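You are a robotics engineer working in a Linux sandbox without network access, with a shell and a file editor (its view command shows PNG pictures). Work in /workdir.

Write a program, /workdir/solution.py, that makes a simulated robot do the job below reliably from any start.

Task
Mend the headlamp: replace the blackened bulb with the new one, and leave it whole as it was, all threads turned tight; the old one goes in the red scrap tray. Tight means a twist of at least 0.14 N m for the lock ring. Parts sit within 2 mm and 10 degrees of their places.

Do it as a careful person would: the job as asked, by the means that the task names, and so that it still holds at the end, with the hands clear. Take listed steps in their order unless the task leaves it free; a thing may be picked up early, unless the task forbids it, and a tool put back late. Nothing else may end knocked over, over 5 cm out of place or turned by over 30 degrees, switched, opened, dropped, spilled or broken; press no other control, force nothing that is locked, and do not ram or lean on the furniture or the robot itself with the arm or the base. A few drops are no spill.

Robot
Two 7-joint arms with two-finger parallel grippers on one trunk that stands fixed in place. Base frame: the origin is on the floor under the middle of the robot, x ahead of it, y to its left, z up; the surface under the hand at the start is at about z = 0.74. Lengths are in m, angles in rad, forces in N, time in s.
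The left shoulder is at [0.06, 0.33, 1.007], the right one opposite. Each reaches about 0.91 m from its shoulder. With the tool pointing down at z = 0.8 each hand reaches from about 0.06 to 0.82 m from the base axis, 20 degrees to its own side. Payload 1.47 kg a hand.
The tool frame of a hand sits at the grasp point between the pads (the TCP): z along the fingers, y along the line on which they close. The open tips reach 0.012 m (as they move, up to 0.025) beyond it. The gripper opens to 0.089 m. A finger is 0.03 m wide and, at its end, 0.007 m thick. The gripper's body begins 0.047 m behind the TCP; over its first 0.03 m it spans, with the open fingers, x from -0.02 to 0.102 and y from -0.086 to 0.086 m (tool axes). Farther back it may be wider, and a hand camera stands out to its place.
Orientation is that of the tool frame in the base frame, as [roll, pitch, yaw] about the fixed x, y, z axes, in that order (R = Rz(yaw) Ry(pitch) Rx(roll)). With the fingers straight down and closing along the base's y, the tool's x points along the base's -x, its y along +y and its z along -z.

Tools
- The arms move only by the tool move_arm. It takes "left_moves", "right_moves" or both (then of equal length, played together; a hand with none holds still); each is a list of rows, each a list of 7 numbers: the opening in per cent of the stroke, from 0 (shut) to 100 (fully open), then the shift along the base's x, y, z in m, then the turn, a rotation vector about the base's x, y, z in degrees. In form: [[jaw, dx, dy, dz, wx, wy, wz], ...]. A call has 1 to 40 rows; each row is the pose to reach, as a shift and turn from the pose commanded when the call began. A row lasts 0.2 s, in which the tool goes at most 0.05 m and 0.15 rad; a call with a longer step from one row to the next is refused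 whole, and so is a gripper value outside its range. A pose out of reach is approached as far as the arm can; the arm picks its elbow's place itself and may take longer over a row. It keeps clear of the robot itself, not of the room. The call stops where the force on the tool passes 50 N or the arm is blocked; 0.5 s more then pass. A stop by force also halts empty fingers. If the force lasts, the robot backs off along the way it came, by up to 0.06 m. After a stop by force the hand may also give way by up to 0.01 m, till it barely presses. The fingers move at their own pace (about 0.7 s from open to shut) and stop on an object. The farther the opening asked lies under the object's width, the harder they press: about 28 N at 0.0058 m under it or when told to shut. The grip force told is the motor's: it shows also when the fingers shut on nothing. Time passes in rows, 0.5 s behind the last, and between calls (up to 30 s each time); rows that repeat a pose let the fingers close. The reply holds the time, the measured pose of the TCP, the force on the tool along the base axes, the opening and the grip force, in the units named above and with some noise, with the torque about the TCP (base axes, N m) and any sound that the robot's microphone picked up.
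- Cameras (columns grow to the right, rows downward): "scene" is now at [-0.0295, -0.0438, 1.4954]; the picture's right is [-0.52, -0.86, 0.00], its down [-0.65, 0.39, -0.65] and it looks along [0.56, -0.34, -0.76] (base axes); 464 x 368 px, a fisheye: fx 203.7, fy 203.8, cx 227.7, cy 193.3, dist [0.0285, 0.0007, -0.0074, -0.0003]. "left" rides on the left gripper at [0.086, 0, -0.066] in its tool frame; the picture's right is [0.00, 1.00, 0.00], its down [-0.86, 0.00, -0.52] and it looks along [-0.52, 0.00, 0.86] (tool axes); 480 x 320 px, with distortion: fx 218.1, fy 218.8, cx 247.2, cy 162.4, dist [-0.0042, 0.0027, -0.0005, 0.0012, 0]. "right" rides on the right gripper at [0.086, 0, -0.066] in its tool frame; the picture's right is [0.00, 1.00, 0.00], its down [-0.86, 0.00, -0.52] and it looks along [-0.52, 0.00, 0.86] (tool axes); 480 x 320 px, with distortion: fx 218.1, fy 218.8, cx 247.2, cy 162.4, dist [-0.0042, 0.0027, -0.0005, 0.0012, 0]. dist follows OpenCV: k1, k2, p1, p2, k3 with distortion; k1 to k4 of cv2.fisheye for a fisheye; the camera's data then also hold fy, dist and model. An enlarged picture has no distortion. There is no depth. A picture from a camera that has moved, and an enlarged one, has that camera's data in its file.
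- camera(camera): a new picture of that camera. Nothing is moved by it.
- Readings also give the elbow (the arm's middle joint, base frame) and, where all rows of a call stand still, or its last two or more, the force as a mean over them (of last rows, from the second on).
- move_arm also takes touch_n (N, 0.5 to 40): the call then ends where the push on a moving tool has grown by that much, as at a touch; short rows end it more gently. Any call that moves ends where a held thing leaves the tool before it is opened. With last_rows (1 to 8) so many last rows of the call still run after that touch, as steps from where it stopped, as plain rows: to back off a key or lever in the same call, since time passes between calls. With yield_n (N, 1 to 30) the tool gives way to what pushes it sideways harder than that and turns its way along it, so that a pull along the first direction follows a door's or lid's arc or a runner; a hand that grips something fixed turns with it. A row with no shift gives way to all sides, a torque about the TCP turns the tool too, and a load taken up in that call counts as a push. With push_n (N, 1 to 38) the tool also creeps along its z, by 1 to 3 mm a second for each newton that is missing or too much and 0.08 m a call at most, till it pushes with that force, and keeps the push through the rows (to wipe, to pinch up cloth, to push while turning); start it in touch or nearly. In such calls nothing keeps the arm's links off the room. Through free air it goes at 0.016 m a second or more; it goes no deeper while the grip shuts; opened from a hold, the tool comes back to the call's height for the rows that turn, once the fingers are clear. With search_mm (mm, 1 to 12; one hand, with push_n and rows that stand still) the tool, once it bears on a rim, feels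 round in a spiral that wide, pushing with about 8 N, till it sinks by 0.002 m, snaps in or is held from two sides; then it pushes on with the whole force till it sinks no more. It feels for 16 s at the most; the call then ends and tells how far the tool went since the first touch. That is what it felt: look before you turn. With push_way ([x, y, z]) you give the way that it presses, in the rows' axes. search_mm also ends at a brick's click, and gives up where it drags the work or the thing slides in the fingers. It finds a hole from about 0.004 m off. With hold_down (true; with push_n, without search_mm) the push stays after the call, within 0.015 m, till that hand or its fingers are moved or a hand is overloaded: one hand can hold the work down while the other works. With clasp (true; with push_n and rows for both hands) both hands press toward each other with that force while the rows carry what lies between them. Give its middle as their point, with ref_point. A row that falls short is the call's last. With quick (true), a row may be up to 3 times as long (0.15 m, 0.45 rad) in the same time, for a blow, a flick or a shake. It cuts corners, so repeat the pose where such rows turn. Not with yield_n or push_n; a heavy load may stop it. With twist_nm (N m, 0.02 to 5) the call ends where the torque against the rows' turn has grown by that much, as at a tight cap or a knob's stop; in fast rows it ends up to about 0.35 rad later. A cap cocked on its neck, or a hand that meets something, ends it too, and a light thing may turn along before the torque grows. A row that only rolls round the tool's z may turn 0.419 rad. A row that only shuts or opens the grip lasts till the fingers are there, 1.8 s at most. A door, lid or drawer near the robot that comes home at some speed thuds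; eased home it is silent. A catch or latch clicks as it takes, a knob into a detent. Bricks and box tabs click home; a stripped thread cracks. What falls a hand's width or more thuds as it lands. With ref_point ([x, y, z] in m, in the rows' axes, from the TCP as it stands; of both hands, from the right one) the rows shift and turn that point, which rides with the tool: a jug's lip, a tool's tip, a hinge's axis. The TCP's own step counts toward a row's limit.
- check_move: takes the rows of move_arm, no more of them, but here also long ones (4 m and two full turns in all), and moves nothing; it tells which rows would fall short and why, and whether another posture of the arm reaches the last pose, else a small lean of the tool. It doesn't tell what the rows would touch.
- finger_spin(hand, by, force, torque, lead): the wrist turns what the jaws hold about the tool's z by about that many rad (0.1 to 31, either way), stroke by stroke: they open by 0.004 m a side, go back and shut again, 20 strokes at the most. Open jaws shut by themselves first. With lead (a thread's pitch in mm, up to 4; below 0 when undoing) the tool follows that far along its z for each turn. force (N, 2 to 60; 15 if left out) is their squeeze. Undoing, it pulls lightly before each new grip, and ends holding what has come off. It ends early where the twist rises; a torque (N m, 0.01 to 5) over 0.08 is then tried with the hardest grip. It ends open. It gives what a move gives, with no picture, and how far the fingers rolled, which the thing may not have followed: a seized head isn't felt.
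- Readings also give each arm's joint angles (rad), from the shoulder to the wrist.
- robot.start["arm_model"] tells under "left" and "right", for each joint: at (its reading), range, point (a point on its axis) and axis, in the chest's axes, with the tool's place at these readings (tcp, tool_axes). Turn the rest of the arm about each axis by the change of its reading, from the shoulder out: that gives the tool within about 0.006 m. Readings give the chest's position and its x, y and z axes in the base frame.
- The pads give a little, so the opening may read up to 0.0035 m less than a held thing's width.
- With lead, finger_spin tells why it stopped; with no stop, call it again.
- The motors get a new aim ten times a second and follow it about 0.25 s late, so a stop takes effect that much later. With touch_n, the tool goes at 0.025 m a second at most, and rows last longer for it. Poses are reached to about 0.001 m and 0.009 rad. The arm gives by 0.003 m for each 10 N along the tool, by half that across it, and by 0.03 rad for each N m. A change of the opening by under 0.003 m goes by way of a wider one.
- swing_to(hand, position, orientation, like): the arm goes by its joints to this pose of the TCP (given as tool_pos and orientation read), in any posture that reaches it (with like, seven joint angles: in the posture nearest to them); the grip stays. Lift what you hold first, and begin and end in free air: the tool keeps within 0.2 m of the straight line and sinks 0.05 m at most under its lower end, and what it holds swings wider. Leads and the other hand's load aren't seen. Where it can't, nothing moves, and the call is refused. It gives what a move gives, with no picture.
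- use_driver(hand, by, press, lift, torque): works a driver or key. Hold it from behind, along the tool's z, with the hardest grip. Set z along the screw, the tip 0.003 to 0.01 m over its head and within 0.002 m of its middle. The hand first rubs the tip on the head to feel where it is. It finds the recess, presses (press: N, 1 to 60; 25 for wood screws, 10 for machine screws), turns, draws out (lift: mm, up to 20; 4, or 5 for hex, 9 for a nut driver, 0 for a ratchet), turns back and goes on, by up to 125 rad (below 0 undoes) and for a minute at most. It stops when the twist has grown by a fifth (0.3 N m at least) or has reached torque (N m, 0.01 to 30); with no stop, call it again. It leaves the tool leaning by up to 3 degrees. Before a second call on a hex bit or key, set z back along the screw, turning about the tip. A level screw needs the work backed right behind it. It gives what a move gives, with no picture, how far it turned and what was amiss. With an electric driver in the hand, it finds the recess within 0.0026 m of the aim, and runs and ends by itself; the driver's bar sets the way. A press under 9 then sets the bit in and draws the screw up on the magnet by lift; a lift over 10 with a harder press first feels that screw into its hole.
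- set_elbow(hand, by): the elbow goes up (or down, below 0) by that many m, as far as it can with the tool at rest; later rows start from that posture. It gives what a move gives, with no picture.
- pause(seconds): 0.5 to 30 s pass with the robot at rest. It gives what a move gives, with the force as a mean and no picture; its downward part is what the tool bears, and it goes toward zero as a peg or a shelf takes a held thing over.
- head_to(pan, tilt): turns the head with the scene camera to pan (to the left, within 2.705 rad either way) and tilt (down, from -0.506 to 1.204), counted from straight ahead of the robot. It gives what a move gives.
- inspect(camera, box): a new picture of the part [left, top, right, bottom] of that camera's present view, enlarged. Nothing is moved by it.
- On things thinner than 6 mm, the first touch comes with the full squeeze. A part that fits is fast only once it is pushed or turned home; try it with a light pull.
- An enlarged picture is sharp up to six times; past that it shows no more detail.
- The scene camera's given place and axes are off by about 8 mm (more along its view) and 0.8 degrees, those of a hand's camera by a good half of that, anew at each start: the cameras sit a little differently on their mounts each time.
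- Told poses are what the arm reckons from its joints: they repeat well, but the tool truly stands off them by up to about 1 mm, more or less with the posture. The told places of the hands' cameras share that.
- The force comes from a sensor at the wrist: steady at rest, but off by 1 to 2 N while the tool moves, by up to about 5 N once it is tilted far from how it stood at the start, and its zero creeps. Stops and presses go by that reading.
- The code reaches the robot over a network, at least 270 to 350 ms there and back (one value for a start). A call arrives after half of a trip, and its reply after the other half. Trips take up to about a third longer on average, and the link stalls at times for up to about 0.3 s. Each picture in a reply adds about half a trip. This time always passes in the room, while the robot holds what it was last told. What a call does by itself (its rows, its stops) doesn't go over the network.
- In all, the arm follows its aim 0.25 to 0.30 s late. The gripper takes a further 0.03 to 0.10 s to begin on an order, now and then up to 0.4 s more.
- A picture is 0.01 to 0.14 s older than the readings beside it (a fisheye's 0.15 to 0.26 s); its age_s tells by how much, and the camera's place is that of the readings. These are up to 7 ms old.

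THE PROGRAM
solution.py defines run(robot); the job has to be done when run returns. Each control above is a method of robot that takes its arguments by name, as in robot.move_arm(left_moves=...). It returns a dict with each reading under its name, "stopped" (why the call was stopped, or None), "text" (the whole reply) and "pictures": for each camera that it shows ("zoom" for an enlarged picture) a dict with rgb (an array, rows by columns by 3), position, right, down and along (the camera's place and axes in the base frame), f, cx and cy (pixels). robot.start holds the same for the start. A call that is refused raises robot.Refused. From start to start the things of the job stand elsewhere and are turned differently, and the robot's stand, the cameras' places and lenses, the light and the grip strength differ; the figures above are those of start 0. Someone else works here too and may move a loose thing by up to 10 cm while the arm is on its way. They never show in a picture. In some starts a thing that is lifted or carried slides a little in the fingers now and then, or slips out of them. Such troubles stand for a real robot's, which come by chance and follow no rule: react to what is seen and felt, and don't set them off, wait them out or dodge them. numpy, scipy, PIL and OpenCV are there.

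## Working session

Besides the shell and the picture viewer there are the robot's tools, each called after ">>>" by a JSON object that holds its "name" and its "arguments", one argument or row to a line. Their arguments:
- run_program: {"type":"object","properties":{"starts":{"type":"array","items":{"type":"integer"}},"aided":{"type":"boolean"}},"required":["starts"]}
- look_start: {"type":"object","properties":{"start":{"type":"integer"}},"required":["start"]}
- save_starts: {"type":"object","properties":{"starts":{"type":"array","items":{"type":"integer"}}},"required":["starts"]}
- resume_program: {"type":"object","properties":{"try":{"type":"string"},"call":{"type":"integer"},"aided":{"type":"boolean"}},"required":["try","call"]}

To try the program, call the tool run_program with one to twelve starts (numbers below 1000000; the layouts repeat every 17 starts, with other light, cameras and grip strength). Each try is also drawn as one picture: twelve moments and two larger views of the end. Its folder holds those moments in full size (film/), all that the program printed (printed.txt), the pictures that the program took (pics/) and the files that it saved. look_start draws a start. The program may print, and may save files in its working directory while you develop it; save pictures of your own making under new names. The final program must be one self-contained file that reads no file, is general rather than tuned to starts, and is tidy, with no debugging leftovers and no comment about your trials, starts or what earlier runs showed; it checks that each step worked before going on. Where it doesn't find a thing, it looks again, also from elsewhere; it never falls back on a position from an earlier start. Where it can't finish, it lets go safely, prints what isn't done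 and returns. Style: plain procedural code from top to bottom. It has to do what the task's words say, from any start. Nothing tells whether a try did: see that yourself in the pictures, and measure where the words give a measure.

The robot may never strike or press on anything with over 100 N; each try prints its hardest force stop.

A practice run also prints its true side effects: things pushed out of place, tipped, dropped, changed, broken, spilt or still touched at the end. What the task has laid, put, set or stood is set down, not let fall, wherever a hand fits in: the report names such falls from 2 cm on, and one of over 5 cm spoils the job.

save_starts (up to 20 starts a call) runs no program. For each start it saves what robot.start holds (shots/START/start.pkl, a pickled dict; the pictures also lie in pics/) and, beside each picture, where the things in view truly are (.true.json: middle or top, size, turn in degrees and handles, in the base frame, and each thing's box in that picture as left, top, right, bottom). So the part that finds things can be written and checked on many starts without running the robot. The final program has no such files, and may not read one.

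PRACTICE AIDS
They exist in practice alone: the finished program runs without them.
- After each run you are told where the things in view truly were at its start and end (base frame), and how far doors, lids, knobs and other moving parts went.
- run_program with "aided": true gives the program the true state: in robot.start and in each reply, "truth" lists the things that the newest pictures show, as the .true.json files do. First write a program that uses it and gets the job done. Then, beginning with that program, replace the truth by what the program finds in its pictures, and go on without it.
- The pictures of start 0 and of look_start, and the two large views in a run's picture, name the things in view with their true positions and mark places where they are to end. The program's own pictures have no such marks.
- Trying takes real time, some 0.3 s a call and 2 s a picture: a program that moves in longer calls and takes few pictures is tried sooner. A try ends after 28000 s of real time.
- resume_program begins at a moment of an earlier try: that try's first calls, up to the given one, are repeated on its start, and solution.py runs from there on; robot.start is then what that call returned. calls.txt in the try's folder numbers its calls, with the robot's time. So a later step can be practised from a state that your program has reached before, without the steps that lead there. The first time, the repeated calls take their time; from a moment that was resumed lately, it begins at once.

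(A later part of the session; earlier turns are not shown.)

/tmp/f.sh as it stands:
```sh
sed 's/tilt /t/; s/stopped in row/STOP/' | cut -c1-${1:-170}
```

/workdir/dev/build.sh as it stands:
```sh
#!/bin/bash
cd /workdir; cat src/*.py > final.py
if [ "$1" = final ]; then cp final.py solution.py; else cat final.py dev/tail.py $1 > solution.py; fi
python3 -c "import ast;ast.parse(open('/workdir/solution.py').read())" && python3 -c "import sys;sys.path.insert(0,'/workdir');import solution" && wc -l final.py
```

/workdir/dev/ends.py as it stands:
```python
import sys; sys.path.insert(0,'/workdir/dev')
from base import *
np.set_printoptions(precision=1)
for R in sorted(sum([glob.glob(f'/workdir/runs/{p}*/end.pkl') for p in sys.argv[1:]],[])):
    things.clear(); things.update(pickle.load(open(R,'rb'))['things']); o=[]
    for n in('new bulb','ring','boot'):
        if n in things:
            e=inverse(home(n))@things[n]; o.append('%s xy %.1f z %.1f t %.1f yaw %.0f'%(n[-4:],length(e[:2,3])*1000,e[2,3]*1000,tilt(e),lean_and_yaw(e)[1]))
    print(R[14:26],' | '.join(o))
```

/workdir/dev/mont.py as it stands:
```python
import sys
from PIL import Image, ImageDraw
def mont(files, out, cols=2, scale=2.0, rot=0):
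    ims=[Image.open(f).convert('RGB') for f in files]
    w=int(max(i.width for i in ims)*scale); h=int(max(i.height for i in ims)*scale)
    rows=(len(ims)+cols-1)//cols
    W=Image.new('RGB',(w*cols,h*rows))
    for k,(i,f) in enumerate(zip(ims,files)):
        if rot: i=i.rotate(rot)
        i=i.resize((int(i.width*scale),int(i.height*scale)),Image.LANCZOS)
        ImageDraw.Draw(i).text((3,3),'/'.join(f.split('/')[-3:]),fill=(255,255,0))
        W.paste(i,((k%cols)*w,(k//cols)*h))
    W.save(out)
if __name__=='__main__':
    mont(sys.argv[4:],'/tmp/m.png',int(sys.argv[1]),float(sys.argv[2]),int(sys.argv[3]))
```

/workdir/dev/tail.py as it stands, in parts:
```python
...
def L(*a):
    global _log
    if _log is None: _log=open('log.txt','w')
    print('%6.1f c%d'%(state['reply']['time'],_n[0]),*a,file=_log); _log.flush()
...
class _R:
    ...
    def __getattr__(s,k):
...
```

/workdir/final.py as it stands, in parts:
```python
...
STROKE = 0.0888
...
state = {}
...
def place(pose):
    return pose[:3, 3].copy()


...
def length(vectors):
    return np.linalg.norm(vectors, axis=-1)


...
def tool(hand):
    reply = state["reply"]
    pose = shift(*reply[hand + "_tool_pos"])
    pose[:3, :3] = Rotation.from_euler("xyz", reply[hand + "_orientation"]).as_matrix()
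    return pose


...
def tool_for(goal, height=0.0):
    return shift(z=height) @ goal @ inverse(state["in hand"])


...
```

>>> {"name": "run_program", "arguments": {
  "starts": [52,53,54,55,56,57,58,59,61,62,68,77]
}}

```text
start 52: the program ran to its end; ended at 720 s after 295 calls; force stops 0; side effects: none; picture: runs/035_start52/film.png
truly, at the start (base frame, m): new bulb middle [0.677, 0.079, 0.775], turned 91.0 degrees; rubber boot middle [0.66, -0.05, 0.859], turned -90.0 degrees; scrap top [0.66, -0.32, 0.744], turned -90.0 degrees; yellow marked input gear middle [0.34, 0.09, 0.748], turned -102.0 degrees
truly, at the end (base frame, m): new bulb middle [0.657, -0.05, 0.842], turned -91.0 degrees; rubber boot middle [0.66, -0.05, 0.859], turned -90.0 degrees; blackened bulb middle [0.654, -0.316, 0.755], turned -23.0 degrees; scrap top [0.66, -0.32, 0.744], turned -90.0 degrees; red scrap tray middle [0.66, -0.32, 0.755], turned -90.0 degrees
The lamp is mended; the lock ring was turned to 0.21 N m.

start 53: the program ran to its end; ended at 776 s after 307 calls; force stops 0; side effects: none; picture: runs/035_start53/film.png
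truly, at the start (base frame, m): new bulb middle [0.669, 0.068, 0.775], turned 134.0 degrees; rubber boot middle [0.66, -0.05, 0.859], turned -90.0 degrees; scrap top [0.66, -0.32, 0.744], turned -90.0 degrees; yellow marked input gear middle [0.34, 0.09, 0.748], turned -102.0 degrees; red scrap tray middle [0.66, -0.32, 0.755], turned -90.0 degrees
truly, at the end (base frame, m): new bulb middle [0.657, -0.05, 0.842], turned -89.0 degrees; rubber boot middle [0.66, -0.05, 0.859], turned -86.0 degrees; blackened bulb middle [0.66, -0.312, 0.762], turned -152.0 degrees; scrap top [0.66, -0.32, 0.744], turned -90.0 degrees; red scrap tray middle [0.66, -0.32, 0.755], turned -90.0 degrees
The lamp is mended; the lock ring was turned to 0.20 N m.

start 54: the program ran to its end; ended at 750 s after 309 calls; force stops 0; side effects: none; picture: runs/035_start54/film.png
truly, at the start (base frame, m): new bulb middle [0.707, 0.179, 0.775], turned 56.0 degrees; rubber boot middle [0.66, 0.05, 0.859], turned -90.0 degrees; scrap top [0.66, -0.22, 0.744], turned -90.0 degrees; yellow marked input gear middle [0.34, 0.19, 0.748], turned -102.0 degrees; bulb block middle [0.7, 0.3, 0.765], turned -90.0 degrees
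truly, at the end (base frame, m): new bulb middle [0.657, 0.05, 0.842], turned -89.0 degrees; rubber boot middle [0.66, 0.05, 0.859], turned -93.0 degrees; scrap top [0.66, -0.22, 0.744], turned -90.0 degrees; yellow marked input gear middle [0.34, 0.19, 0.748], turned -102.0 degrees; bulb block middle [0.7, 0.3, 0.765], turned -90.0 degrees
The lamp is mended; the lock ring was turned to 0.20 N m.

start 55: the program ran to its end; ended at 717 s after 287 calls; force stops 0; side effects: none; picture: runs/035_start55/film.png
truly, at the start (base frame, m): new bulb middle [0.605, 0.305, 0.775], turned -93.0 degrees; rubber boot middle [0.66, 0.1, 0.859], turned -90.0 degrees; scrap top [0.66, -0.17, 0.744], turned -90.0 degrees; yellow marked input gear middle [0.34, 0.24, 0.748], turned -102.0 degrees; bulb block middle [0.7, 0.35, 0.765], turned -90.0 degrees
truly, at the end (base frame, m): new bulb middle [0.657, 0.1, 0.842], turned -91.0 degrees; rubber boot middle [0.66, 0.1, 0.859], turned -90.0 degrees; blackened bulb middle [0.663, -0.173, 0.756], turned -153.0 degrees; scrap top [0.66, -0.17, 0.744], turned -90.0 degrees; yellow marked input gear middle [0.34, 0.24, 0.748], turned -102.0 degrees; bulb block middle [0.7, 0.35, 0.765], turned -90.0 degrees
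The lamp is mended; the lock ring was turned to 0.21 N m.

start 56: the program ran to its end; ended at 753 s after 314 calls; force stops 0; side effects: none; picture: runs/035_start56/film.png
truly, at the start (base frame, m): new bulb middle [0.704, 0.083, 0.775], turned 157.0 degrees; rubber boot middle [0.66, -0.05, 0.859], turned -90.0 degrees; scrap top [0.66, -0.32, 0.744], turned -90.0 degrees; yellow marked input gear middle [0.34, 0.09, 0.748], turned -102.0 degrees; red scrap tray middle [0.66, -0.32, 0.755], turned -90.0 degrees
truly, at the end (base frame, m): new bulb middle [0.657, -0.05, 0.842], turned -90.0 degrees; rubber boot middle [0.66, -0.05, 0.859], turned -90.0 degrees; blackened bulb middle [0.658, -0.319, 0.755], turned -14.0 degrees; scrap top [0.66, -0.32, 0.744], turned -90.0 degrees; red scrap tray middle [0.66, -0.32, 0.755], turned -90.0 degrees
The lamp is mended; the lock ring was turned to 0.22 N m.

start 57: the program ran to its end; ended at 817 s after 319 calls; force stops 0; side effects: none; picture: runs/035_start57/film.png
truly, at the start (base frame, m): new bulb middle [0.479, 0.067, 0.775], turned -93.0 degrees; rubber boot middle [0.66, 0.05, 0.859], turned -90.0 degrees; scrap top [0.66, -0.22, 0.744], turned -90.0 degrees; yellow marked input gear middle [0.34, 0.19, 0.748], turned -102.0 degrees; red scrap tray middle [0.66, -0.22, 0.755], turned -90.0 degrees
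truly, at the end (base frame, m): new bulb middle [0.657, 0.05, 0.842], turned -91.0 degrees; rubber boot middle [0.66, 0.05, 0.859], turned -90.0 degrees; scrap top [0.66, -0.22, 0.744], turned -90.0 degrees; yellow marked input gear middle [0.34, 0.19, 0.748], turned -102.0 degrees; bulb block middle [0.7, 0.3, 0.765], turned -90.0 degrees
The lamp is mended; the lock ring was turned to 0.21 N m.

start 58: the program ran to its end; ended at 740 s after 293 calls; force stops 0; side effects: none; picture: runs/035_start58/film.png
truly, at the start (base frame, m): new bulb middle [0.547, 0.143, 0.775], turned -137.0 degrees; rubber boot middle [0.66, 0.15, 0.859], turned -90.0 degrees; scrap top [0.66, -0.12, 0.744], turned -90.0 degrees; yellow marked input gear middle [0.34, 0.29, 0.748], turned -102.0 degrees
truly, at the end (base frame, m): new bulb middle [0.657, 0.15, 0.842], turned -89.0 degrees; rubber boot middle [0.66, 0.15, 0.859], turned -85.0 degrees; blackened bulb middle [0.659, -0.125, 0.755], turned -155.0 degrees; scrap top [0.66, -0.12, 0.744], turned -90.0 degrees; yellow marked input gear middle [0.34, 0.29, 0.748], turned -102.0 degrees; bulb block middle [0.7, 0.4, 0.765], turned -90.0 degrees
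The lamp is mended; the lock ring was turned to 0.21 N m.

start 59: the program ran to its end; ended at 735 s after 288 calls; force stops 0; side effects: none; picture: runs/035_start59/film.png
truly, at the start (base frame, m): new bulb middle [0.675, 0.17, 0.775], turned 71.0 degrees; rubber boot middle [0.66, 0.05, 0.859], turned -90.0 degrees; scrap top [0.66, -0.22, 0.744], turned -90.0 degrees; yellow marked input gear middle [0.34, 0.19, 0.748], turned -102.0 degrees; red scrap tray middle [0.66, -0.22, 0.755], turned -90.0 degrees
truly, at the end (base frame, m): new bulb middle [0.657, 0.05, 0.842], turned -90.0 degrees; rubber boot middle [0.66, 0.05, 0.859], turned -90.0 degrees; scrap top [0.66, -0.22, 0.744], turned -90.0 degrees; yellow marked input gear middle [0.34, 0.19, 0.748], turned -102.0 degrees; bulb block middle [0.7, 0.3, 0.765], turned -90.0 degrees
The lamp is mended; the lock ring was turned to 0.23 N m.

start 61: the program ran to its end; ended at 784 s after 311 calls; force stops 0; side effects: none; picture: runs/035_start61/film.png
truly, at the start (base frame, m): new bulb middle [0.725, 0.255, 0.775], turned -124.0 degrees; rubber boot middle [0.66, 0.15, 0.859], turned -90.0 degrees; scrap top [0.66, -0.12, 0.744], turned -90.0 degrees; yellow marked input gear middle [0.34, 0.29, 0.748], turned -102.0 degrees; bulb block middle [0.7, 0.4, 0.765], turned -90.0 degrees; red scrap tray middle [0.66, -0.12, 0.755], turned -90.0 degrees
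truly, at the end (base frame, m): new bulb middle [0.657, 0.15, 0.842], turned -89.0 degrees; rubber boot middle [0.66, 0.15, 0.859], turned -91.0 degrees; blackened bulb middle [0.664, -0.12, 0.756], turned -154.0 degrees; scrap top [0.66, -0.12, 0.744], turned -90.0 degrees; yellow marked input gear middle [0.34, 0.29, 0.748], turned -102.0 degrees; bulb block middle [0.7, 0.4, 0.765], turned -90.0 degrees
Setback: the boot is no longer where it was
The lamp is mended; the lock ring was turned to 0.21 N m.

start 62: the program ran to its end; ended at 722 s after 291 calls; force stops 0; side effects: none; picture: runs/035_start62/film.png
truly, at the start (base frame, m): new bulb middle [0.548, 0.167, 0.775], turned -153.0 degrees; rubber boot middle [0.66, 0.15, 0.859], turned -90.0 degrees; scrap top [0.66, -0.12, 0.744], turned -90.0 degrees; yellow marked input gear middle [0.34, 0.29, 0.748], turned -102.0 degrees; red scrap tray middle [0.66, -0.12, 0.755], turned -90.0 degrees
truly, at the end (base frame, m): new bulb middle [0.657, 0.15, 0.842], turned -90.0 degrees; rubber boot middle [0.66, 0.15, 0.859], turned -90.0 degrees; blackened bulb middle [0.662, -0.12, 0.755], turned -155.0 degrees; scrap top [0.66, -0.12, 0.744], turned -90.0 degrees; yellow marked input gear middle [0.34, 0.29, 0.748], turned -102.0 degrees; bulb block middle [0.7, 0.4, 0.765], turned -90.0 degrees
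The lamp is mended; the lock ring was turned to 0.21 N m.

start 68: the program ran to its end; ended at 955 s after 367 calls; force stops 0; side effects: none; picture: runs/035_start68/film.png
truly, at the start (base frame, m): new bulb middle [0.558, -0.003, 0.764], turned 21.0 degrees; rubber boot middle [0.66, -0.05, 0.859], turned -90.0 degrees; scrap top [0.66, -0.32, 0.744], turned -90.0 degrees; yellow marked input gear middle [0.34, 0.09, 0.748], turned -102.0 degrees; red scrap tray middle [0.66, -0.32, 0.755], turned -90.0 degrees
truly, at the end (base frame, m): new bulb middle [0.657, -0.05, 0.842], turned -91.0 degrees; rubber boot middle [0.66, -0.05, 0.859], turned -90.0 degrees; blackened bulb middle [0.655, -0.315, 0.755], turned -26.0 degrees; scrap top [0.66, -0.32, 0.744], turned -90.0 degrees; red scrap tray middle [0.66, -0.32, 0.755], turned -90.0 degrees
The lamp is mended; the lock ring was turned to 0.19 N m.

start 77: the program ran to its end; ended at 918 s after 370 calls; force stops 0; side effects: none; picture: runs/035_start77/film.png
truly, at the start (base frame, m): new bulb middle [0.78, 0.283, 0.751], turned 76.0 degrees; rubber boot middle [0.66, 0.05, 0.859], turned -90.0 degrees; scrap top [0.66, -0.22, 0.744], turned -90.0 degrees; yellow marked input gear middle [0.34, 0.19, 0.748], turned -102.0 degrees; bulb block middle [0.674, 0.34, 0.765], turned -86.0 degrees
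truly, at the end (base frame, m): new bulb middle [0.657, 0.05, 0.842], turned -90.0 degrees; rubber boot middle [0.66, 0.05, 0.859], turned -90.0 degrees; blackened bulb middle [0.661, -0.222, 0.755], turned -169.0 degrees; scrap top [0.66, -0.22, 0.744], turned -90.0 degrees; bulb block middle [0.674, 0.34, 0.765], turned -86.0 degrees; yellow marked input gear middle [0.34, 0.19, 0.748], turned -102.0 degrees
The lamp is mended; the lock ring was turned to 0.21 N m.
```

```bash
cd /workdir && python3 dev/ends.py 035 && cat dev/thread.py | head -40 && ls runs/035_start54 | head -20 && ls runs/035_start54/film
```

```text
035_start52/ bulb xy 0.4 z 0.4 t 0.1 yaw -2 | ring xy 0.5 z -0.4 t 0.6 yaw -6 | boot xy 0.1 z -0.6 t 0.2 yaw 0
035_start53/ bulb xy 0.3 z -0.3 t 0.2 yaw 2 | ring xy 0.3 z -0.5 t 0.1 yaw -0 | boot xy 0.4 z -0.6 t 0.2 yaw 0
035_start54/ bulb xy 0.3 z -0.1 t 0.4 yaw 0 | ring xy 0.3 z -0.1 t 0.4 yaw -2 | boot xy 0.2 z -1.3 t 0.3 yaw -0
035_start55/ bulb xy 0.3 z -0.1 t 0.2 yaw -2 | ring xy 0.1 z -0.4 t 0.3 yaw 2 | boot xy 0.3 z -0.9 t 0.3 yaw -0
035_start56/ bulb xy 0.3 z 0.1 t 0.3 yaw 1 | ring xy 0.2 z 0.2 t 0.2 yaw -1 | boot xy 0.2 z 0.2 t 0.1 yaw -0
035_start57/ bulb xy 0.5 z -0.3 t 0.2 yaw -1 | ring xy 0.3 z -0.0 t 1.4 yaw 1 | boot xy 0.3 z -1.0 t 0.2 yaw -0
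035_start58/ bulb xy 0.4 z 0.2 t 0.2 yaw 1 | ring xy 0.1 z -0.6 t 1.7 yaw 2 | boot xy 0.4 z -0.3 t 0.1 yaw -0
035_start59/ bulb xy 0.2 z 0.3 t 0.3 yaw -0 | ring xy 0.2 z 0.7 t 1.5 yaw -0 | boot xy 0.2 z -0.2 t 0.1 yaw -0
035_start61/ bulb xy 0.1 z -0.1 t 0.2 yaw 1 | ring xy 0.1 z -0.3 t 0.3 yaw -0 | boot xy 0.2 z -0.7 t 0.1 yaw -0
035_start62/ bulb xy 0.4 z -0.2 t 0.2 yaw 0 | ring xy 0.3 z 0.2 t 0.0 yaw 3 | boot xy 0.1 z -0.6 t 0.2 yaw 0
035_start68/ bulb xy 0.3 z 0.2 t 0.3 yaw -1 | ring xy 0.3 z -0.5 t 0.3 yaw 1 | boot xy 0.1 z -0.4 t 0.2 yaw 0
035_start77/ bulb xy 0.2 z 0.0 t 0.2 yaw -0 | ring xy 0.1 z 0.4 t 1.4 yaw 0 | boot xy 0.2 z -0.5 t 0.3 yaw -0
import re,glob,sys
for R in sorted(glob.glob('/workdir/runs/0[23]*/log.txt')):
    L=open(R).read().split('\n'); prev=None; on=False; goal=None;bulb=None
    for l in L:
        m=re.search(r'plan \w+ tool.*goal .* yaw (\S+)',l)
        if m: goal=m.group(1)
        m=re.search(r'LOCATE bulb 60 3 \[\s*(\S+)\s+(\S+)\s+(\S+)\s*\] tilt (\S+)@\S+ yaw (\S+)',l)
        if m: bulb=m.group(3,4,5)
        m=re.search(r'over (\S+)',l)
        if m: over=m.group(1)
        m=re.search(r'> tighten (\w+) (\S+)',l)
        if m: on=True; tot=0; zero=float(m.group(2)); tr=[]; hand=m.group(1)[0]
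        m=re.search(r'c\d+\s+[lr] (\d+) (.*?)\[.*yaw (\S+) q3 .* q7 (\S+) .* w (\S+) F .* Mz (\S+)',l)
        if m:
            yaw=float(m.group(3)); w=float(m.group(5)); mz=float(m.group(6)); n=int(m.group(1))
            if on and w<60 and prev is not None and n>2:
                d=(prev-yaw)%360
                if n<=6 and d>180: d-=360
                tot+=d
                if 'push_n' not in l: tr.append('%.0f:%.2f'%(tot,mz-zero))
            prev=yaw
        if on and ('> release' in l or '> unscrew' in l or '!!' in l):
            on=False; print(R[14:25].ljust(11),hand,goal,'ov',over,'b',*bulb,'|',' '.join(tr),'FAIL' if 'release' not in l else '')
calls.txt
end.pkl
film
film.png
fit_026_boot.jpg
fit_026_boot.pkl
fit_050_body.pkl
fit_050_bulb.jpg
fit_050_bulb.pkl
fit_055_boot.jpg
fit_055_boot.pkl
fit_065_boot.jpg
fit_065_boot.pkl
fit_077_boot.jpg
fit_077_boot.pkl
fit_080_ring.jpg
fit_080_ring.pkl
fit_103_ring.jpg
fit_103_ring.pkl
fit_115_ring.jpg
00_0s.png
01_26s.png
02_60s.png
03_98s.png
04_123s.png
05_156s.png
06_226s.png
07_298s.png
08_377s.png
09_475s.png
10_661s.png
11_750s.png
```

View /workdir/runs/035_start54/film.png

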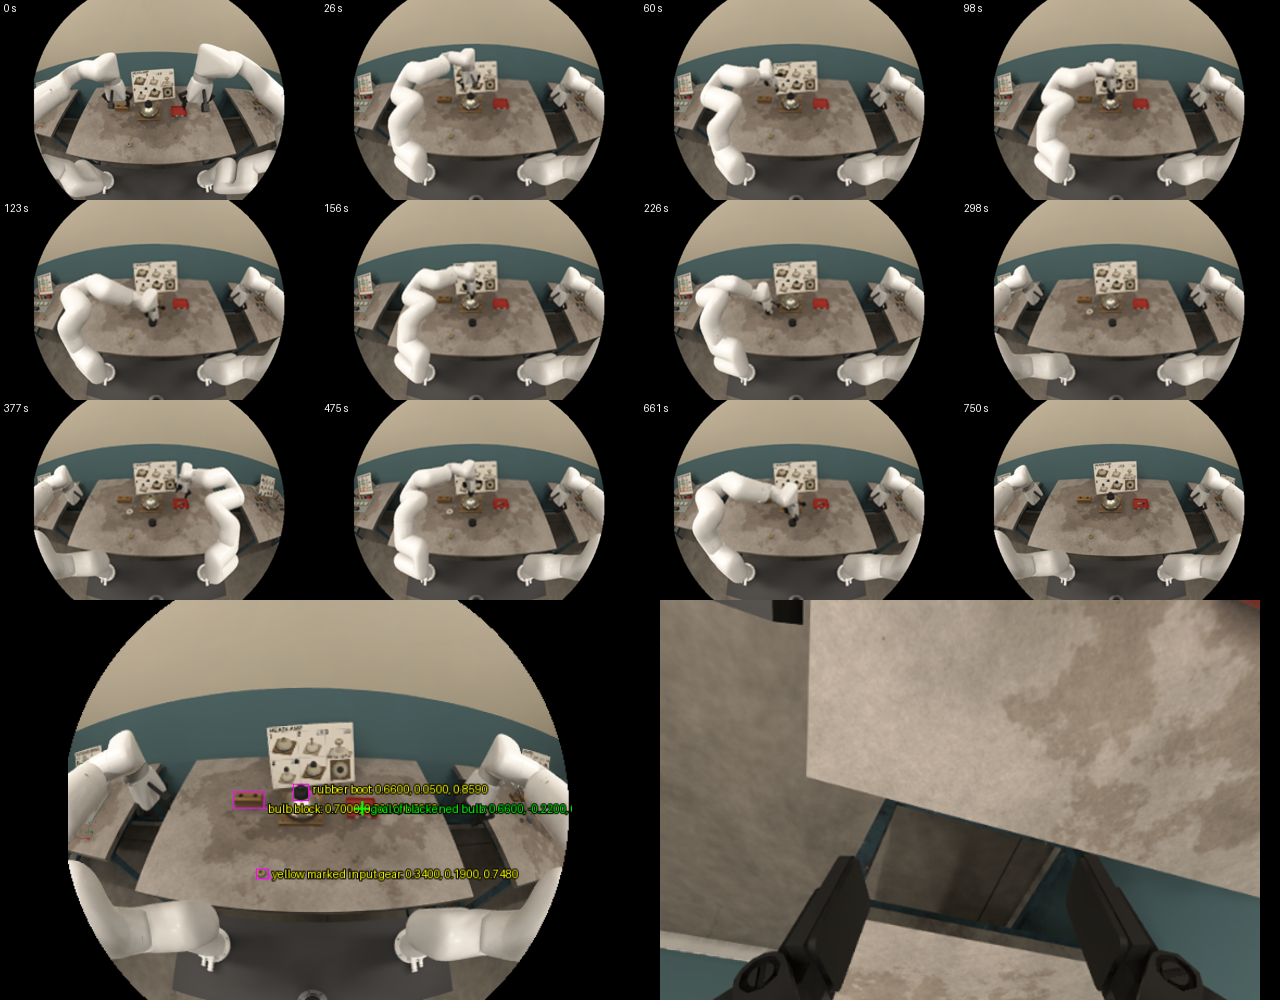

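```bash
cd /workdir && ls pics | head -30; ls runs | head -10; ls runs/001*/pics | head -40
```

```text
002_start0
003_start0
003_start14
003_start9
005_start14
006_start14
007_start14
008_start14
009_start12
009_start3ls: cannot access 'runs/001*/pics': No such file or directory
```

```bash
cd /workdir && python3 dev/thread.py | tail -14 | cut -c1-220
```

```text
031_start60 l 172.0 ov 3.4 b 852.8 0.1 179.7 | 520:0.09 523:0.11 526:0.14 528:0.17 531:0.19 535:0.02 574:0.35 570:-0.02 FAIL
031_start60 l -128.0 ov 2.5 b 852.8 0.1 179.7 | 522:0.10 525:0.13 527:0.13 530:0.20 533:0.18 536:0.23 539:0.24 536:-0.25 538:0.20 
035_start52 r 172.0 ov 2.3 b 853.4 0.1 178.8 | 524:0.10 527:0.14 529:0.17 532:0.18 536:0.22 532:-0.22 535:0.21 537:0.24 
035_start53 r 172.0 ov 9.7 b 852.3 0.2 -179.2 | 524:0.14 527:0.18 530:0.18 533:0.23 529:-0.20 532:0.23 
035_start54 l 172.0 ov 1.9 b 853.9 0.4 179.7 | 523:0.13 526:0.14 529:0.17 532:0.20 535:0.21 531:-0.22 534:0.19 
035_start55 l 172.0 ov 3.1 b 853.4 0.2 178.8 | 523:0.13 526:0.16 529:0.19 525:-0.16 528:0.18 531:0.21 
035_start56 r 172.0 ov 3.6 b 852.2 0.3 -179.3 | 520:0.10 523:0.12 526:0.14 529:0.17 532:0.17 535:0.23 531:-0.21 534:0.23 
035_start57 l 172.0 ov 1.7 b 854. 0.2 179.4 | 523:0.13 526:0.16 529:0.18 532:0.21 529:-0.20 531:0.22 
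035_start58 l 172.0 ov 3.3 b 853. 0.2 -178.5 | 523:0.13 526:0.13 529:0.19 532:0.21 528:-0.18 531:0.21 
035_start59 l 172.0 ov 10.1 b 853.3 0.3 179.6 | 524:0.16 527:0.19 530:0.21 533:0.22 530:-0.17 532:0.23 
035_start61 l 172.0 ov 2.3 b 853.9 0.2 -179.0 | 525:0.12 528:0.17 531:0.17 533:0.20 530:-0.13 532:0.21 
035_start62 l 172.0 ov 2.1 b 853.1 0.2 179.5 | 521:0.12 524:0.15 527:0.17 530:0.20 527:-0.16 529:0.21 
035_start68 r 172.0 ov 2.7 b 853.1 0.3 179.0 | 520:0.10 523:0.14 526:0.17 529:0.18 532:0.21 528:-0.18 530:0.20 
035_start77 l 172.0 ov 2.4 b 853. 0.2 -179.3 | 524:0.14 527:0.17 530:0.20 526:-0.17 529:0.19 532:0.22 
```

```bash
cd /workdir && ls runs/002*/pics runs/004*/pics 2>/dev/null | head -30; ls runs/035_start54/pics | head -20; ls runs/035_start54/pics | wc -l
```

```text
runs/002_start0/pics:
000_left.json
000_left.png
000_right.json
000_right.png
000_scene.json
000_scene.png
001_zoom.json
001_zoom.png
004_left.json
004_left.png
007_left.json
007_left.png
008_zoom.json
008_zoom.png
010_left.json
010_left.png
011_zoom.json
011_zoom.png
000_left.json
000_left.png
000_right.json
000_right.png
000_scene.json
000_scene.png
008_scene.json
008_scene.png
009_zoom.json
009_zoom.png
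010_zoom.json
010_zoom.png
011_zoom.json
011_zoom.png
012_zoom.json
012_zoom.png
013_zoom.json
013_zoom.png
014_zoom.json
014_zoom.png
146
```

```bash
cd /workdir && python3 dev/mont.py 3 1 0 runs/035_start54/pics/01[0-5]_zoom.png
```

```text
(no output)
```

View /tmp/m.png

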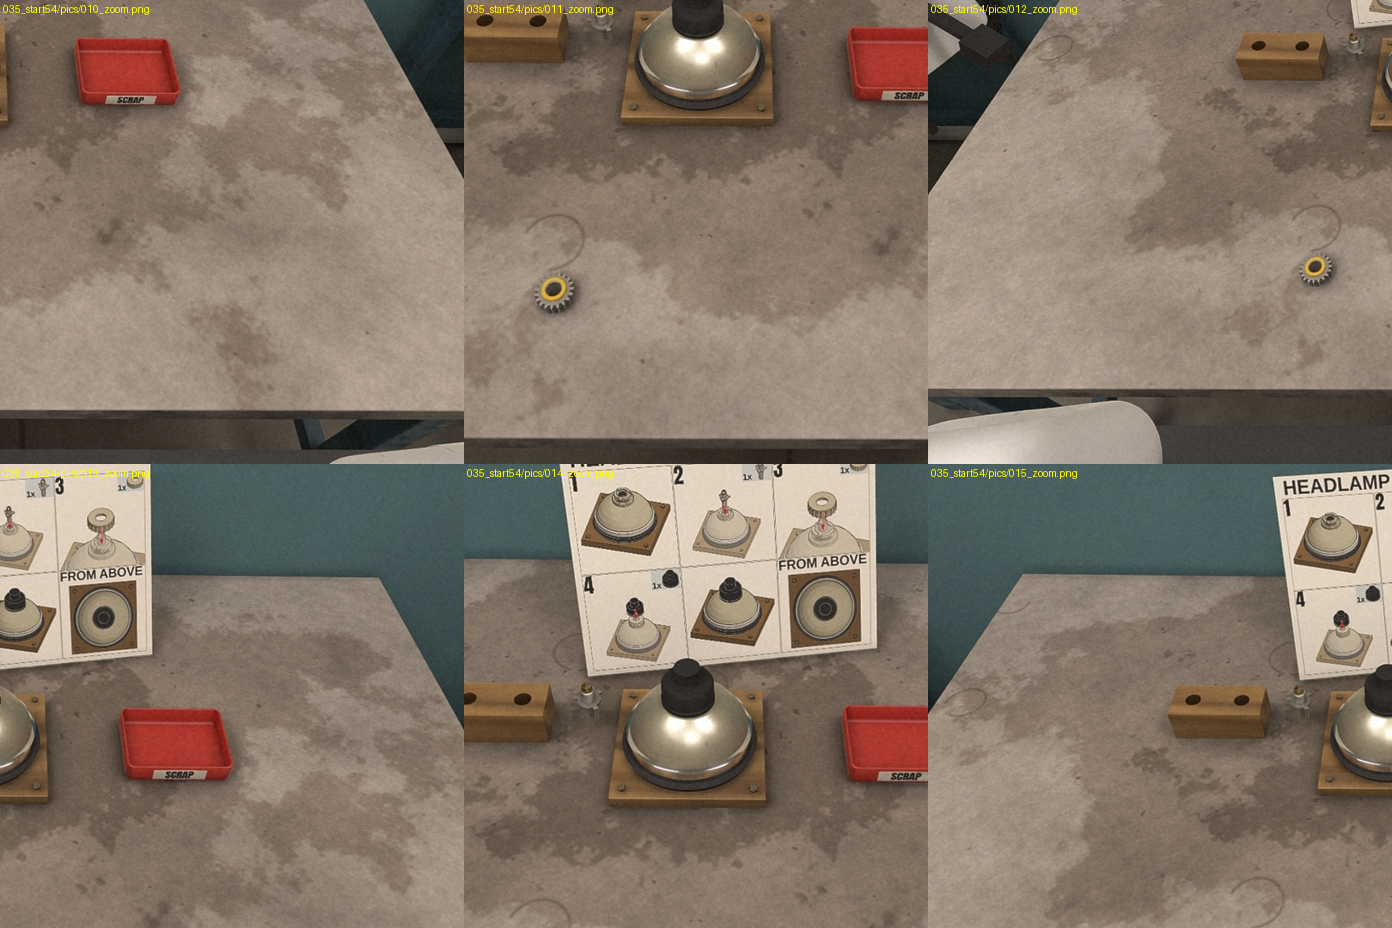

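```bash
cd /workdir && grep -h "Setback\|Stopped" runs/*/printed.txt | sort | uniq -c | sort -rn; grep -l "slipped" runs/*/printed.txt; ls runs | tr '\n' ' '; cat dev/resume.py
```

```text
     27 Setback: the boot does not stay on
     12 Stopped, as the boot cannot be found. Not done: old bulb into the tray, new bulb into the socket, lock ring on and tight, boot on.
      8 Setback: there is no way to take hold of the new bulb
      7 Setback: there is no way to take hold of the ring
      6 Setback: the right arm fell short of its goal
      4 Setback: the ring is no longer where it was
      3 Setback: the ring has stopped without clamping
      2 Stopped, as too many setbacks with the boot. Not done: boot on.
      2 Setback: the fingers met something on their way to the new bulb
      2 Setback: the boot is no longer where it was
      2     raise Setback(f"the {hand} arm fell short of its goal")
      1 Stopped, as too many setbacks with the ring. Not done: lock ring on and tight, boot on.
      1 Stopped, as too many setbacks with the new bulb. Not done: new bulb into the socket, lock ring on and tight, boot on.
      1 Stopped, as the new bulb cannot be found. Not done: old bulb into the tray, new bulb into the socket, lock ring on and tight, boot on.
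      1 Setback: the ring has slipped out of the fingers
      1 Setback: the new bulb has slipped out of the fingers
      1 <run_path>.Setback: there is no way to take hold of the ring
      1 <run_path>.Setback: the right arm fell short of its goal
      1 <run_path>.Setback: the left arm fell short of its goal
      1 <run_path>.Setback: the boot is no longer where it was
      1     raise Setback(f"there is no way to take hold of the {name}")
      1     raise Setback(f"the {name} is no longer where it was")
runs/028_start0/printed.txt
runs/031_start60/printed.txt
002_start0 003_start0 003_start14 003_start9 005_start14 006_start14 007_start14 008_start14 009_start12 009_start3 009_start5 009_start8 010_start14 011_start17 011_start26 012_start18 012_start19 012_start20 012_start21 012_start22 012_start23 012_start24 012_start25 013_start27 013_start28 013_start29 013_start30 013_start31 013_start32 013_start33 014_start14 015_start14 016_start14 017_start14 018_start14 019_start14 020_start14 021_start0 021_start14 021_start3 021_start9 022_start9 023_start14 024_start9 025_start9 026_start9 027_start0 027_start1 027_start13 027_start2 027_start3 027_start5 028_start0 028_start10 028_start4 028_start6 028_start7 028_start8 029_start35 029_start36 029_start37 029_start39 029_start45 029_start46 029_start47 029_start48 029_start49 029_start50 029_start51 029_start60 030_start45 030_start46 031_start35 031_start36 031_start37 031_start39 031_start47 031_start48 031_start49 031_start50 031_start51 031_start60 032_start60 033_start50 034_start50 035_start52 035_start53 035_start54 035_start55 035_start56 035_start57 035_start58 035_start59 035_start61 035_start62 035_start68 035_start77 # usage: resume.py RUN SNAP BODYFILE -> builds solution.py that restores the snapshot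 and runs body()
import sys,pickle,base64,zlib,json,subprocess,numpy as np
run,snap,body=sys.argv[1:4]
S=pickle.load(open(f'/workdir/{run}/{snap}.pkl','rb')); S['state'].pop('head',None)
import glob
lens={}
from PIL import Image
for h in ('left','right','scene'):
    f=sorted(glob.glob(f'/workdir/{run}/pics/*_{h}.json'))[-1 if h=='scene' else 0]
    p=json.load(open(f)); p={k:np.array(v) if isinstance(v,list) else v for k,v in p.items()}; p['rgb']=np.zeros_like(np.array(Image.open(f[:-5]+'.png').convert('RGB'))); lens[h]=p
S['state']['lens']=lens
txt=f'''
import base64,zlib
def _run(r):
    global robot
    robot=r; S=_pickle.loads(zlib.decompress(base64.b64decode({base64.b64encode(zlib.compress(pickle.dumps(S)))!r})))
    things.update(S['things']); state.update(S['state']); r.r.camera(camera='left'); state['reply']=r.r.pause(seconds=0.5)
    body()
'''+open(body).read()
open('/tmp/res.py','w').write(txt); subprocess.run(['/workdir/dev/build.sh','/tmp/res.py'])
```

```bash
cd /workdir && for r in 031_start60 028_start0; do echo == $r; grep -n -B9 -A28 "slipped" runs/$r/log.txt | grep -v "body" | head -44 | /tmp/f.sh 175; done
```

```text
== 031_start60
== 028_start0
221- 492.1 c186     r 2  [385.4 -89.6 792.7] t54.6@-103 yaw -99.0 q3 -13 q7 -161 roll 135 st 227 w 34.0 F [ 0.  -0.9 -0.1] Mz 0.020   
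222- 492.1 c187 LOCATE bulb 1 1 [398.1 -29.5 754.5] t79.4@-101 yaw -157.8 sup 0.48 moved [ 0.2  0.1 -0. ] [-0.   0.1  0.1] 0.6s
223- 494.4 c188     r 3  [385.5 -90.8 792.6] t54.4@-102 yaw -98.8 q3 -13 q7 -160 roll 135 st 228 w 34.0 F [ 0.  -0.8  0.1] Mz 0.010   
224- 497.4 c189     r 8 {'touch_n': 8} [392.5 -57.2 768.8] t54.4@-102 yaw -98.3 q3 -10 q7 -164 roll 138 st 253 w 34.0 F [ 0.1 -0.7  0. ] Mz 0.010   
225- 498.9 c190     r 3  [392.1 -58.1 769. ] t54.4@-103 yaw -99.0 q3 -10 q7 -164 roll 138 st 251 w 34.0 F [ 0.  -0.6 -0.1] Mz 0.000   
226- 500.7 c191     r 2  [392.2 -58.2 769.1] t54.4@-103 yaw -98.9 q3 -10 q7 -164 roll 138 st 252 w 18.1 F [ 0.1 -0.7  0.1] Mz 0.020   
227- 500.7 c191 > lift right 15
228- 503.4 c192     r 9 {'touch_n': 15} [392.1 -58.2 781.3] t54.4@-103 yaw -99.0 q3 -10 q7 -162 roll 138 st 247 w 18.1 F [ 0.1 -0.8 -0.4] Mz 0.030   
229- 506.0 c193     r 6  [391.7 -58.5 827. ] t54.6@-103 yaw -98.9 q3 -10 q7 -153 roll 138 st 234 w 0.0 F [ 0.2 -0.5 -0.1] Mz 0.020 STOP 6 (right hand): the held thing left the
230: 506.0 c193 !! lift the new bulb has slipped out of the fingers
231- 506.0 c193 > recover right
232- 507.6 c194     r 2  [391.7 -58.5 827. ] t54.6@-103 yaw -98.9 q3 -10 q7 -153 roll 138 st 234 w 15.9 F [ 0.  -0.6 -0.1] Mz 0.000   
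233- 509.5 c195     r 5  [386.6 -82.4 844. ] t54.6@-103 yaw -98.9 q3 -11 q7 -149 roll 136 st 218 w 15.9 F [-0.1 -0.7 -0.1] Mz -0.020   
234- 509.5 c195 > find new bulb
235- 509.5 c195 > examine new bulb False
236- 515.2 c196     r 23  [368.1 -48.7 929.1] t0.1@-100 yaw -10.3 q3 12 q7 -129 roll 53 st 380 w 15.9 F [ 0.2 -0.2  0.1] Mz 0.010   
237- 519.9 c198     r 16  [397.3 -24.8 927.7] t0.2@14 yaw -104.8 q3 16 q7 -33 roll 147 st 415 w 15.9 F [ 0.2 -0.5 -0.1] Mz -0.010   
238- 524.7 c200     r 16  [418.8 -56.4 928.5] t0.2@8 yaw 160.2 q3 14 q7 57 roll 237 st 412 w 15.9 F [ 0.3 -0.4  0.1] Mz 0.000   
240- 524.7 c201 LOCATE bulb 60 3 [402.1 -58.7 785.1] t1.1@42 yaw 25.0 sup 0.09  11.6s
242- 524.7 c201 LOCATE bulb 60 3 [394.3 -71.7 804.6] t47.5@95 yaw 82.9 sup 0.08  7.3s
243- 524.7 c201 > examine new bulb True
244- 559.7 c204     r 15  [401.4 -67.9 882.8] t0.1@159 yaw -111.2 q3 14 q7 -31 roll 149 st 375 w 15.9 F [ 0.2 -0.1  0.2] Mz 0.000   
245- 565.0 c207     r 16  [ 372.7 -103.1  871.9] t0.3@-21 yaw -16.5 q3 9 q7 -129 roll 52 st 331 w 15.9 F [ 0.4 -0.3 -0.2] Mz 0.000   
247- 565.0 c209 LOCATE bulb 60 3 [398.  -86.1 754.9] t79.0@-100 yaw 70.3 sup 0.48  9.6s
248- 565.0 c209 > plan new bulb
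249- 565.0 c209   plan left tool [ 393.1 -113.2  773.6] t34.0@-100 yaw 80.2 slant 45 w 18 goal [659.8 -49.8 852.6] tilt 0.0@0 yaw 179.9 4.1s
250- 565.0 c209 > grasp left new bulb
251- 596.2 c210     r 17  [ 399.7 -499.9 1030.4] t0.2@48 yaw -71.6 q3 -21 q7 -128 roll 45 st 407 w 15.9 F [ 0.2 -0.4  0.1] Mz 0.010   
252- 602.3 c211     l 25  [ 388.5 -134.4  806.5] t33.7@-100 yaw 80.3 q3 31 q7 -22 roll 135 st 605 w 88.8 F [ 0.   0.3 -0.2] Mz 0.000   
253- 603.6 c212     l 0 {'hand': 'left', 'by': 0.2} [ 388.6 -134.3  806.6] t34.2@-100 yaw 80.3 q3 25 q7 -23 roll 135 st 607 w 88.8 F [0.  0.4 0. ] Mz -0.010   
254- 605.4 c213     l 2  [ 388.6 -134.3  806.5] t34.2@-100 yaw 80.3 q3 25 q7 -23 roll 135 st 607 w 34.0 F [-0.3  0.1 -0.4] Mz -0.030   
255- 605.4 c214 LOCATE bulb 1 1 [398.3 -85.1 754.9] t78.7@-100 yaw 70.3 sup 0.57 moved [ 0.3  0.9 -0. ] [-0.3  0.1  0. ] 0.4s
256- 608.0 c215     l 3  [ 389.6 -134.5  807.3] t33.7@-100 yaw 80.3 q3 26 q7 -23 roll 135 st 605 w 34.0 F [-0.2  0.6 -0.1] Mz -0.030   
257- 610.9 c216     l 8 {'touch_n': 8} [ 393.9 -112.   773.8] t33.6@-100 yaw 80.1 q3 25 q7 -22 roll 133 st 587 w 34.0 F [-0.2  0.5  0. ] Mz -0.030   
258- 612.5 c217     l 3  [ 392.8 -112.2  773.7] t33.7@-101 yaw 79.8 q3 25 q7 -22 roll 133 st 585 w 34.0 F [-0.3  0.1 -0.2] Mz -0.030   
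```

```bash
cd /workdir && cat runs/031_start60/printed.txt | head; grep -n "!!" runs/031_start60/log.txt | /tmp/f.sh; grep -n -B14 -A22 "!! lift\|!! lower\|left the" runs/031_start60/log.txt | head -50 | /tmp/f.sh 175; grep -c "left the" runs/0[23]*/log.txt | grep -v ":0"
```

```text
Setback: the ring has slipped out of the fingers
Setback: the ring has stopped without clamping
The lamp is mended; the lock ring was turned to 0.21 N m.
438: 935.1 c361 !! tighten the ring has stopped without clamping
309- 658.3 c254 > plan ring
310- 658.3 c254   plan left tool [569.9 229.9 763.3] t0.3@107 yaw -70.1 slant 0 w 55 goal [660.5  50.8 857.2] tilt 0.0@0 yaw 172.0 1.1s
311- 658.3 c254 > grasp left ring
312- 674.6 c255     l 14  [570.3 230.6 802.7] t0.4@158 yaw -70.1 q3 -19 q7 113 roll 301 st 444 w 33.5 F [-0.2  0.   0. ] Mz 0.020   
313- 676.3 c256     l 2  [570.5 230.4 803. ] t0.4@152 yaw -70.2 q3 -19 q7 112 roll 301 st 445 w 70.7 F [ 0.   0.  -0.2] Mz 0.020   
314- 676.3 c257 LOCATE ring 1 1 [570.2 230.  754.7] t0.2@124 yaw 9.9 sup 0.76 moved [ 0.3  0.1 -0. ] [ 0.1 -0.  -0. ] 0.2s
315- 678.3 c258     l 3  [569.6 230.5 804. ] t0.2@49 yaw -70.2 q3 -19 q7 113 roll 301 st 446 w 70.7 F [-0.2  0.2  0. ] Mz 0.020   
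316- 681.2 c259     l 8 {'touch_n': 8} [570.  229.3 762.6] t0.4@145 yaw -70.2 q3 -18 q7 111 roll 301 st 442 w 70.7 F [ 0.   0.3 -0.3] Mz 0.020   
317- 682.6 c260     l 3  [570.1 230.4 763.7] t0.4@145 yaw -70.2 q3 -18 q7 111 roll 301 st 442 w 70.7 F [ 0.   0.1 -0.4] Mz 0.020   
318- 684.6 c261     l 2  [571.  230.4 763.6] t0.3@160 yaw -70.2 q3 -18 q7 111 roll 301 st 443 w 54.8 F [0. 0. 0.] Mz 0.040   
319- 684.6 c261 > lift left 20
320- 687.2 c262     l 9 {'touch_n': 20} [570.5 230.  775.7] t0.3@160 yaw -70.2 q3 -18 q7 111 roll 301 st 443 w 54.8 F [ 0.   0.2 -0.5] Mz 0.030   
321- 689.3 c263     l 6  [571.  230.8 821.8] t0.3@160 yaw -70.2 q3 -20 q7 113 roll 301 st 448 w 54.8 F [-0.1  0.  -0.6] Mz 0.020   
322- 691.9 c264     l 6  [508.2 242.6 901.4] t0.2@138 yaw -70.2 q3 -23 q7 120 roll 301 st 405 w 54.8 F [ 0.   0.1 -0.7] Mz 0.020   
323: 694.7 c265     l 31  [548.9 188.6 908.4] t0.2@61 yaw -127.8 q3 -16 q7 65 roll 248 st 458 w 0.0 F [ 0.2  0.  -0.7] Mz 0.020 STOP 10 (left hand): the held thing left the to
324- 694.7 c265 > recover left
325- 696.1 c266     l 2  [548.4 188.5 908.2] t0.1@69 yaw -127.8 q3 -16 q7 66 roll 248 st 457 w 15.9 F [-0.4  0.  -0.1] Mz 0.030   
326- 698.2 c267     l 6  [548.5 188.3 937.4] t0.1@69 yaw -127.8 q3 -16 q7 66 roll 248 st 468 w 15.9 F [ 0.1  0.2 -0.4] Mz 0.030   
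327- 698.2 c267 > find ring
328- 698.2 c267 > examine ring False
329- 700.1 c268     l 5  [ 567.5  206.9 1019.1] t0.1@83 yaw -135.6 q3 -16 q7 56 roll 238 st 516 w 15.9 F [-0.1  0.  -0.2] Mz 0.030   
330- 704.6 c270     l 16  [ 564.6  167.5 1018.4] t0.2@-157 yaw 128.7 q3 -7 q7 -34 roll 147 st 522 w 15.9 F [ 0.   0.1 -0.4] Mz 0.020   
331- 709.2 c272     l 16  [ 525.1  174.7 1017.6] t0.2@124 yaw 34.0 q3 -1 q7 -128 roll 52 st 487 w 15.9 F [ 0.   0.1 -0.2] Mz 0.010   
332- 709.2 c273 LOCATE ring 5 3 [544.2 164.2 911.4] t1.5@-25 yaw 0.0 sup 0.08  1.8s
333- 709.2 c273 LOCATE ring 293 3 [542.3 208.7 921.3] t119.5@-155 yaw -4.5 sup 0.10  12.2s
334- 709.2 c273 > examine ring True
335- 728.4 c276     l 16  [602.1 127.8 940.6] t0.4@22 yaw 128.5 q3 -10 q7 -34 roll 149 st 535 w 15.9 F [ 0.1  0.1 -0.1] Mz 0.020   
336- 734.1 c279     l 16  [605.3 236.6 946.8] t0.3@-66 yaw -136.3 q3 -24 q7 48 roll 233 st 513 w 15.9 F [-0.1  0.2 -0.3] Mz 0.020   
337- 734.1 c281 LOCATE ring 4 3 [551.9 183.8 754.4] t0.2@42 yaw 0.0 sup 0.86  1.3s
338- 734.1 c281 > plan ring
339- 734.1 c281   plan left tool [551.9 183.8 762.9] t0.2@42 yaw -117.7 slant 0 w 55 goal [660.5  50.8 857.2] tilt 0.0@0 yaw 172.0 0.9s
340- 734.1 c281 > grasp left ring
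341- 740.3 c282     l 8  [551.9 183.9 803. ] t0.2@-179 yaw -117.6 q3 -25 q7 69 roll 259 st 438 w 15.9 F [ 0.   0.1 -0.3] Mz 0.010   
342- 742.0 c283     l 2  [552.1 184.  803.3] t0.2@-179 yaw -117.6 q3 -25 q7 69 roll 259 st 438 w 70.7 F [ 0.   0.3 -0.3] Mz 0.010   
343- 742.0 c284 LOCATE ring 1 1 [552.3 184.  754.4] t0.2@61 yaw -47.7 sup 0.81 moved [0.5 0.2 0. ] [-0.  -0.1 -0. ] 0.2s
344- 744.1 c285     l 3  [552.3 183.9 802.2] t0.3@12 yaw -117.6 q3 -24 q7 69 roll 259 st 441 w 70.7 F [-0.2  0.4 -0.2] Mz 0.020   
345- 746.9 c286     l 7 {'touch_n': 8} [552.1 183.9 763.1] t0.6@66 yaw -117.6 q3 -22 q7 66 roll 259 st 438 w 70.7 F [-0.1  0.3 -0.4] Mz 0.020   
runs/028_start0/log.txt:1
runs/031_start60/log.txt:1
```

```bash
cd /workdir && cat > dev/drops.py <<'EOF'


# ================= dev: test drops
import zlib as _zlib
_carry=[None,0]; _count={}; _todo={}
_Rplain=_R
class _R(_Rplain):
    def __init__(s,r):
        _Rplain.__init__(s,r)
        g=np.random.default_rng(_zlib.crc32(r.start['pictures']['scene']['rgb'].tobytes())+SEED)
        opts=[('boot',1),('ring',1),('old bulb',1),('new bulb',1),('ring',2),('boot',2)]
        for k in g.choice(6,NDROP,replace=False): _todo[opts[k]]=g.uniform(0,1)
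    def move_arm(s,**a):
        f=_Rplain.__getattr__(s,'move_arm'); k=[q for q in a if 'moves' in q][0]; rows=a[k]
        if _carry[0] and state['held'] and len(a)==1:
            for i,row in enumerate(rows):
                p=place(tool(k[:-6]))+row[1:4]
                if length((p-_carry[1])[:2])>=_carry[2] and p[2]>_carry[1][2]-0.2:
                    L('DROP',_carry[0],p); print('test drop',_carry[0]); _carry[0]=None
                    x=f(**{k:rows[:i+1]}); w=x[k[:-6]+'_width']
                    f(**{k:[[min(100,100*(w+0.025)/STROKE),0,0,0,0,0,0]]*6})
                    x=f(**{k:[[0,0,0,0,0,0,0]]*6}); x['stopped']='test'; return x
        return f(**a)
_hover=hover_over
def hover_over(hand,goal):
    n=state['held']; _count[n]=_count.get(n,0)+1; key=(n,_count[n])
    if key in _todo:
        p=place(tool(hand)); _carry[:]=[key,p,0.95*_todo.pop(key)*length((place(tool_for(goal))-p)[:2])]
        try: return _hover(hand,goal)
        except Setback:
            _count[n]-=1; raise
        finally: _carry[0]=None
    return _hover(hand,goal)
SEED=0; NDROP=2
EOF
dev/build.sh dev/drops.py
```

```text
1345 final.py
```

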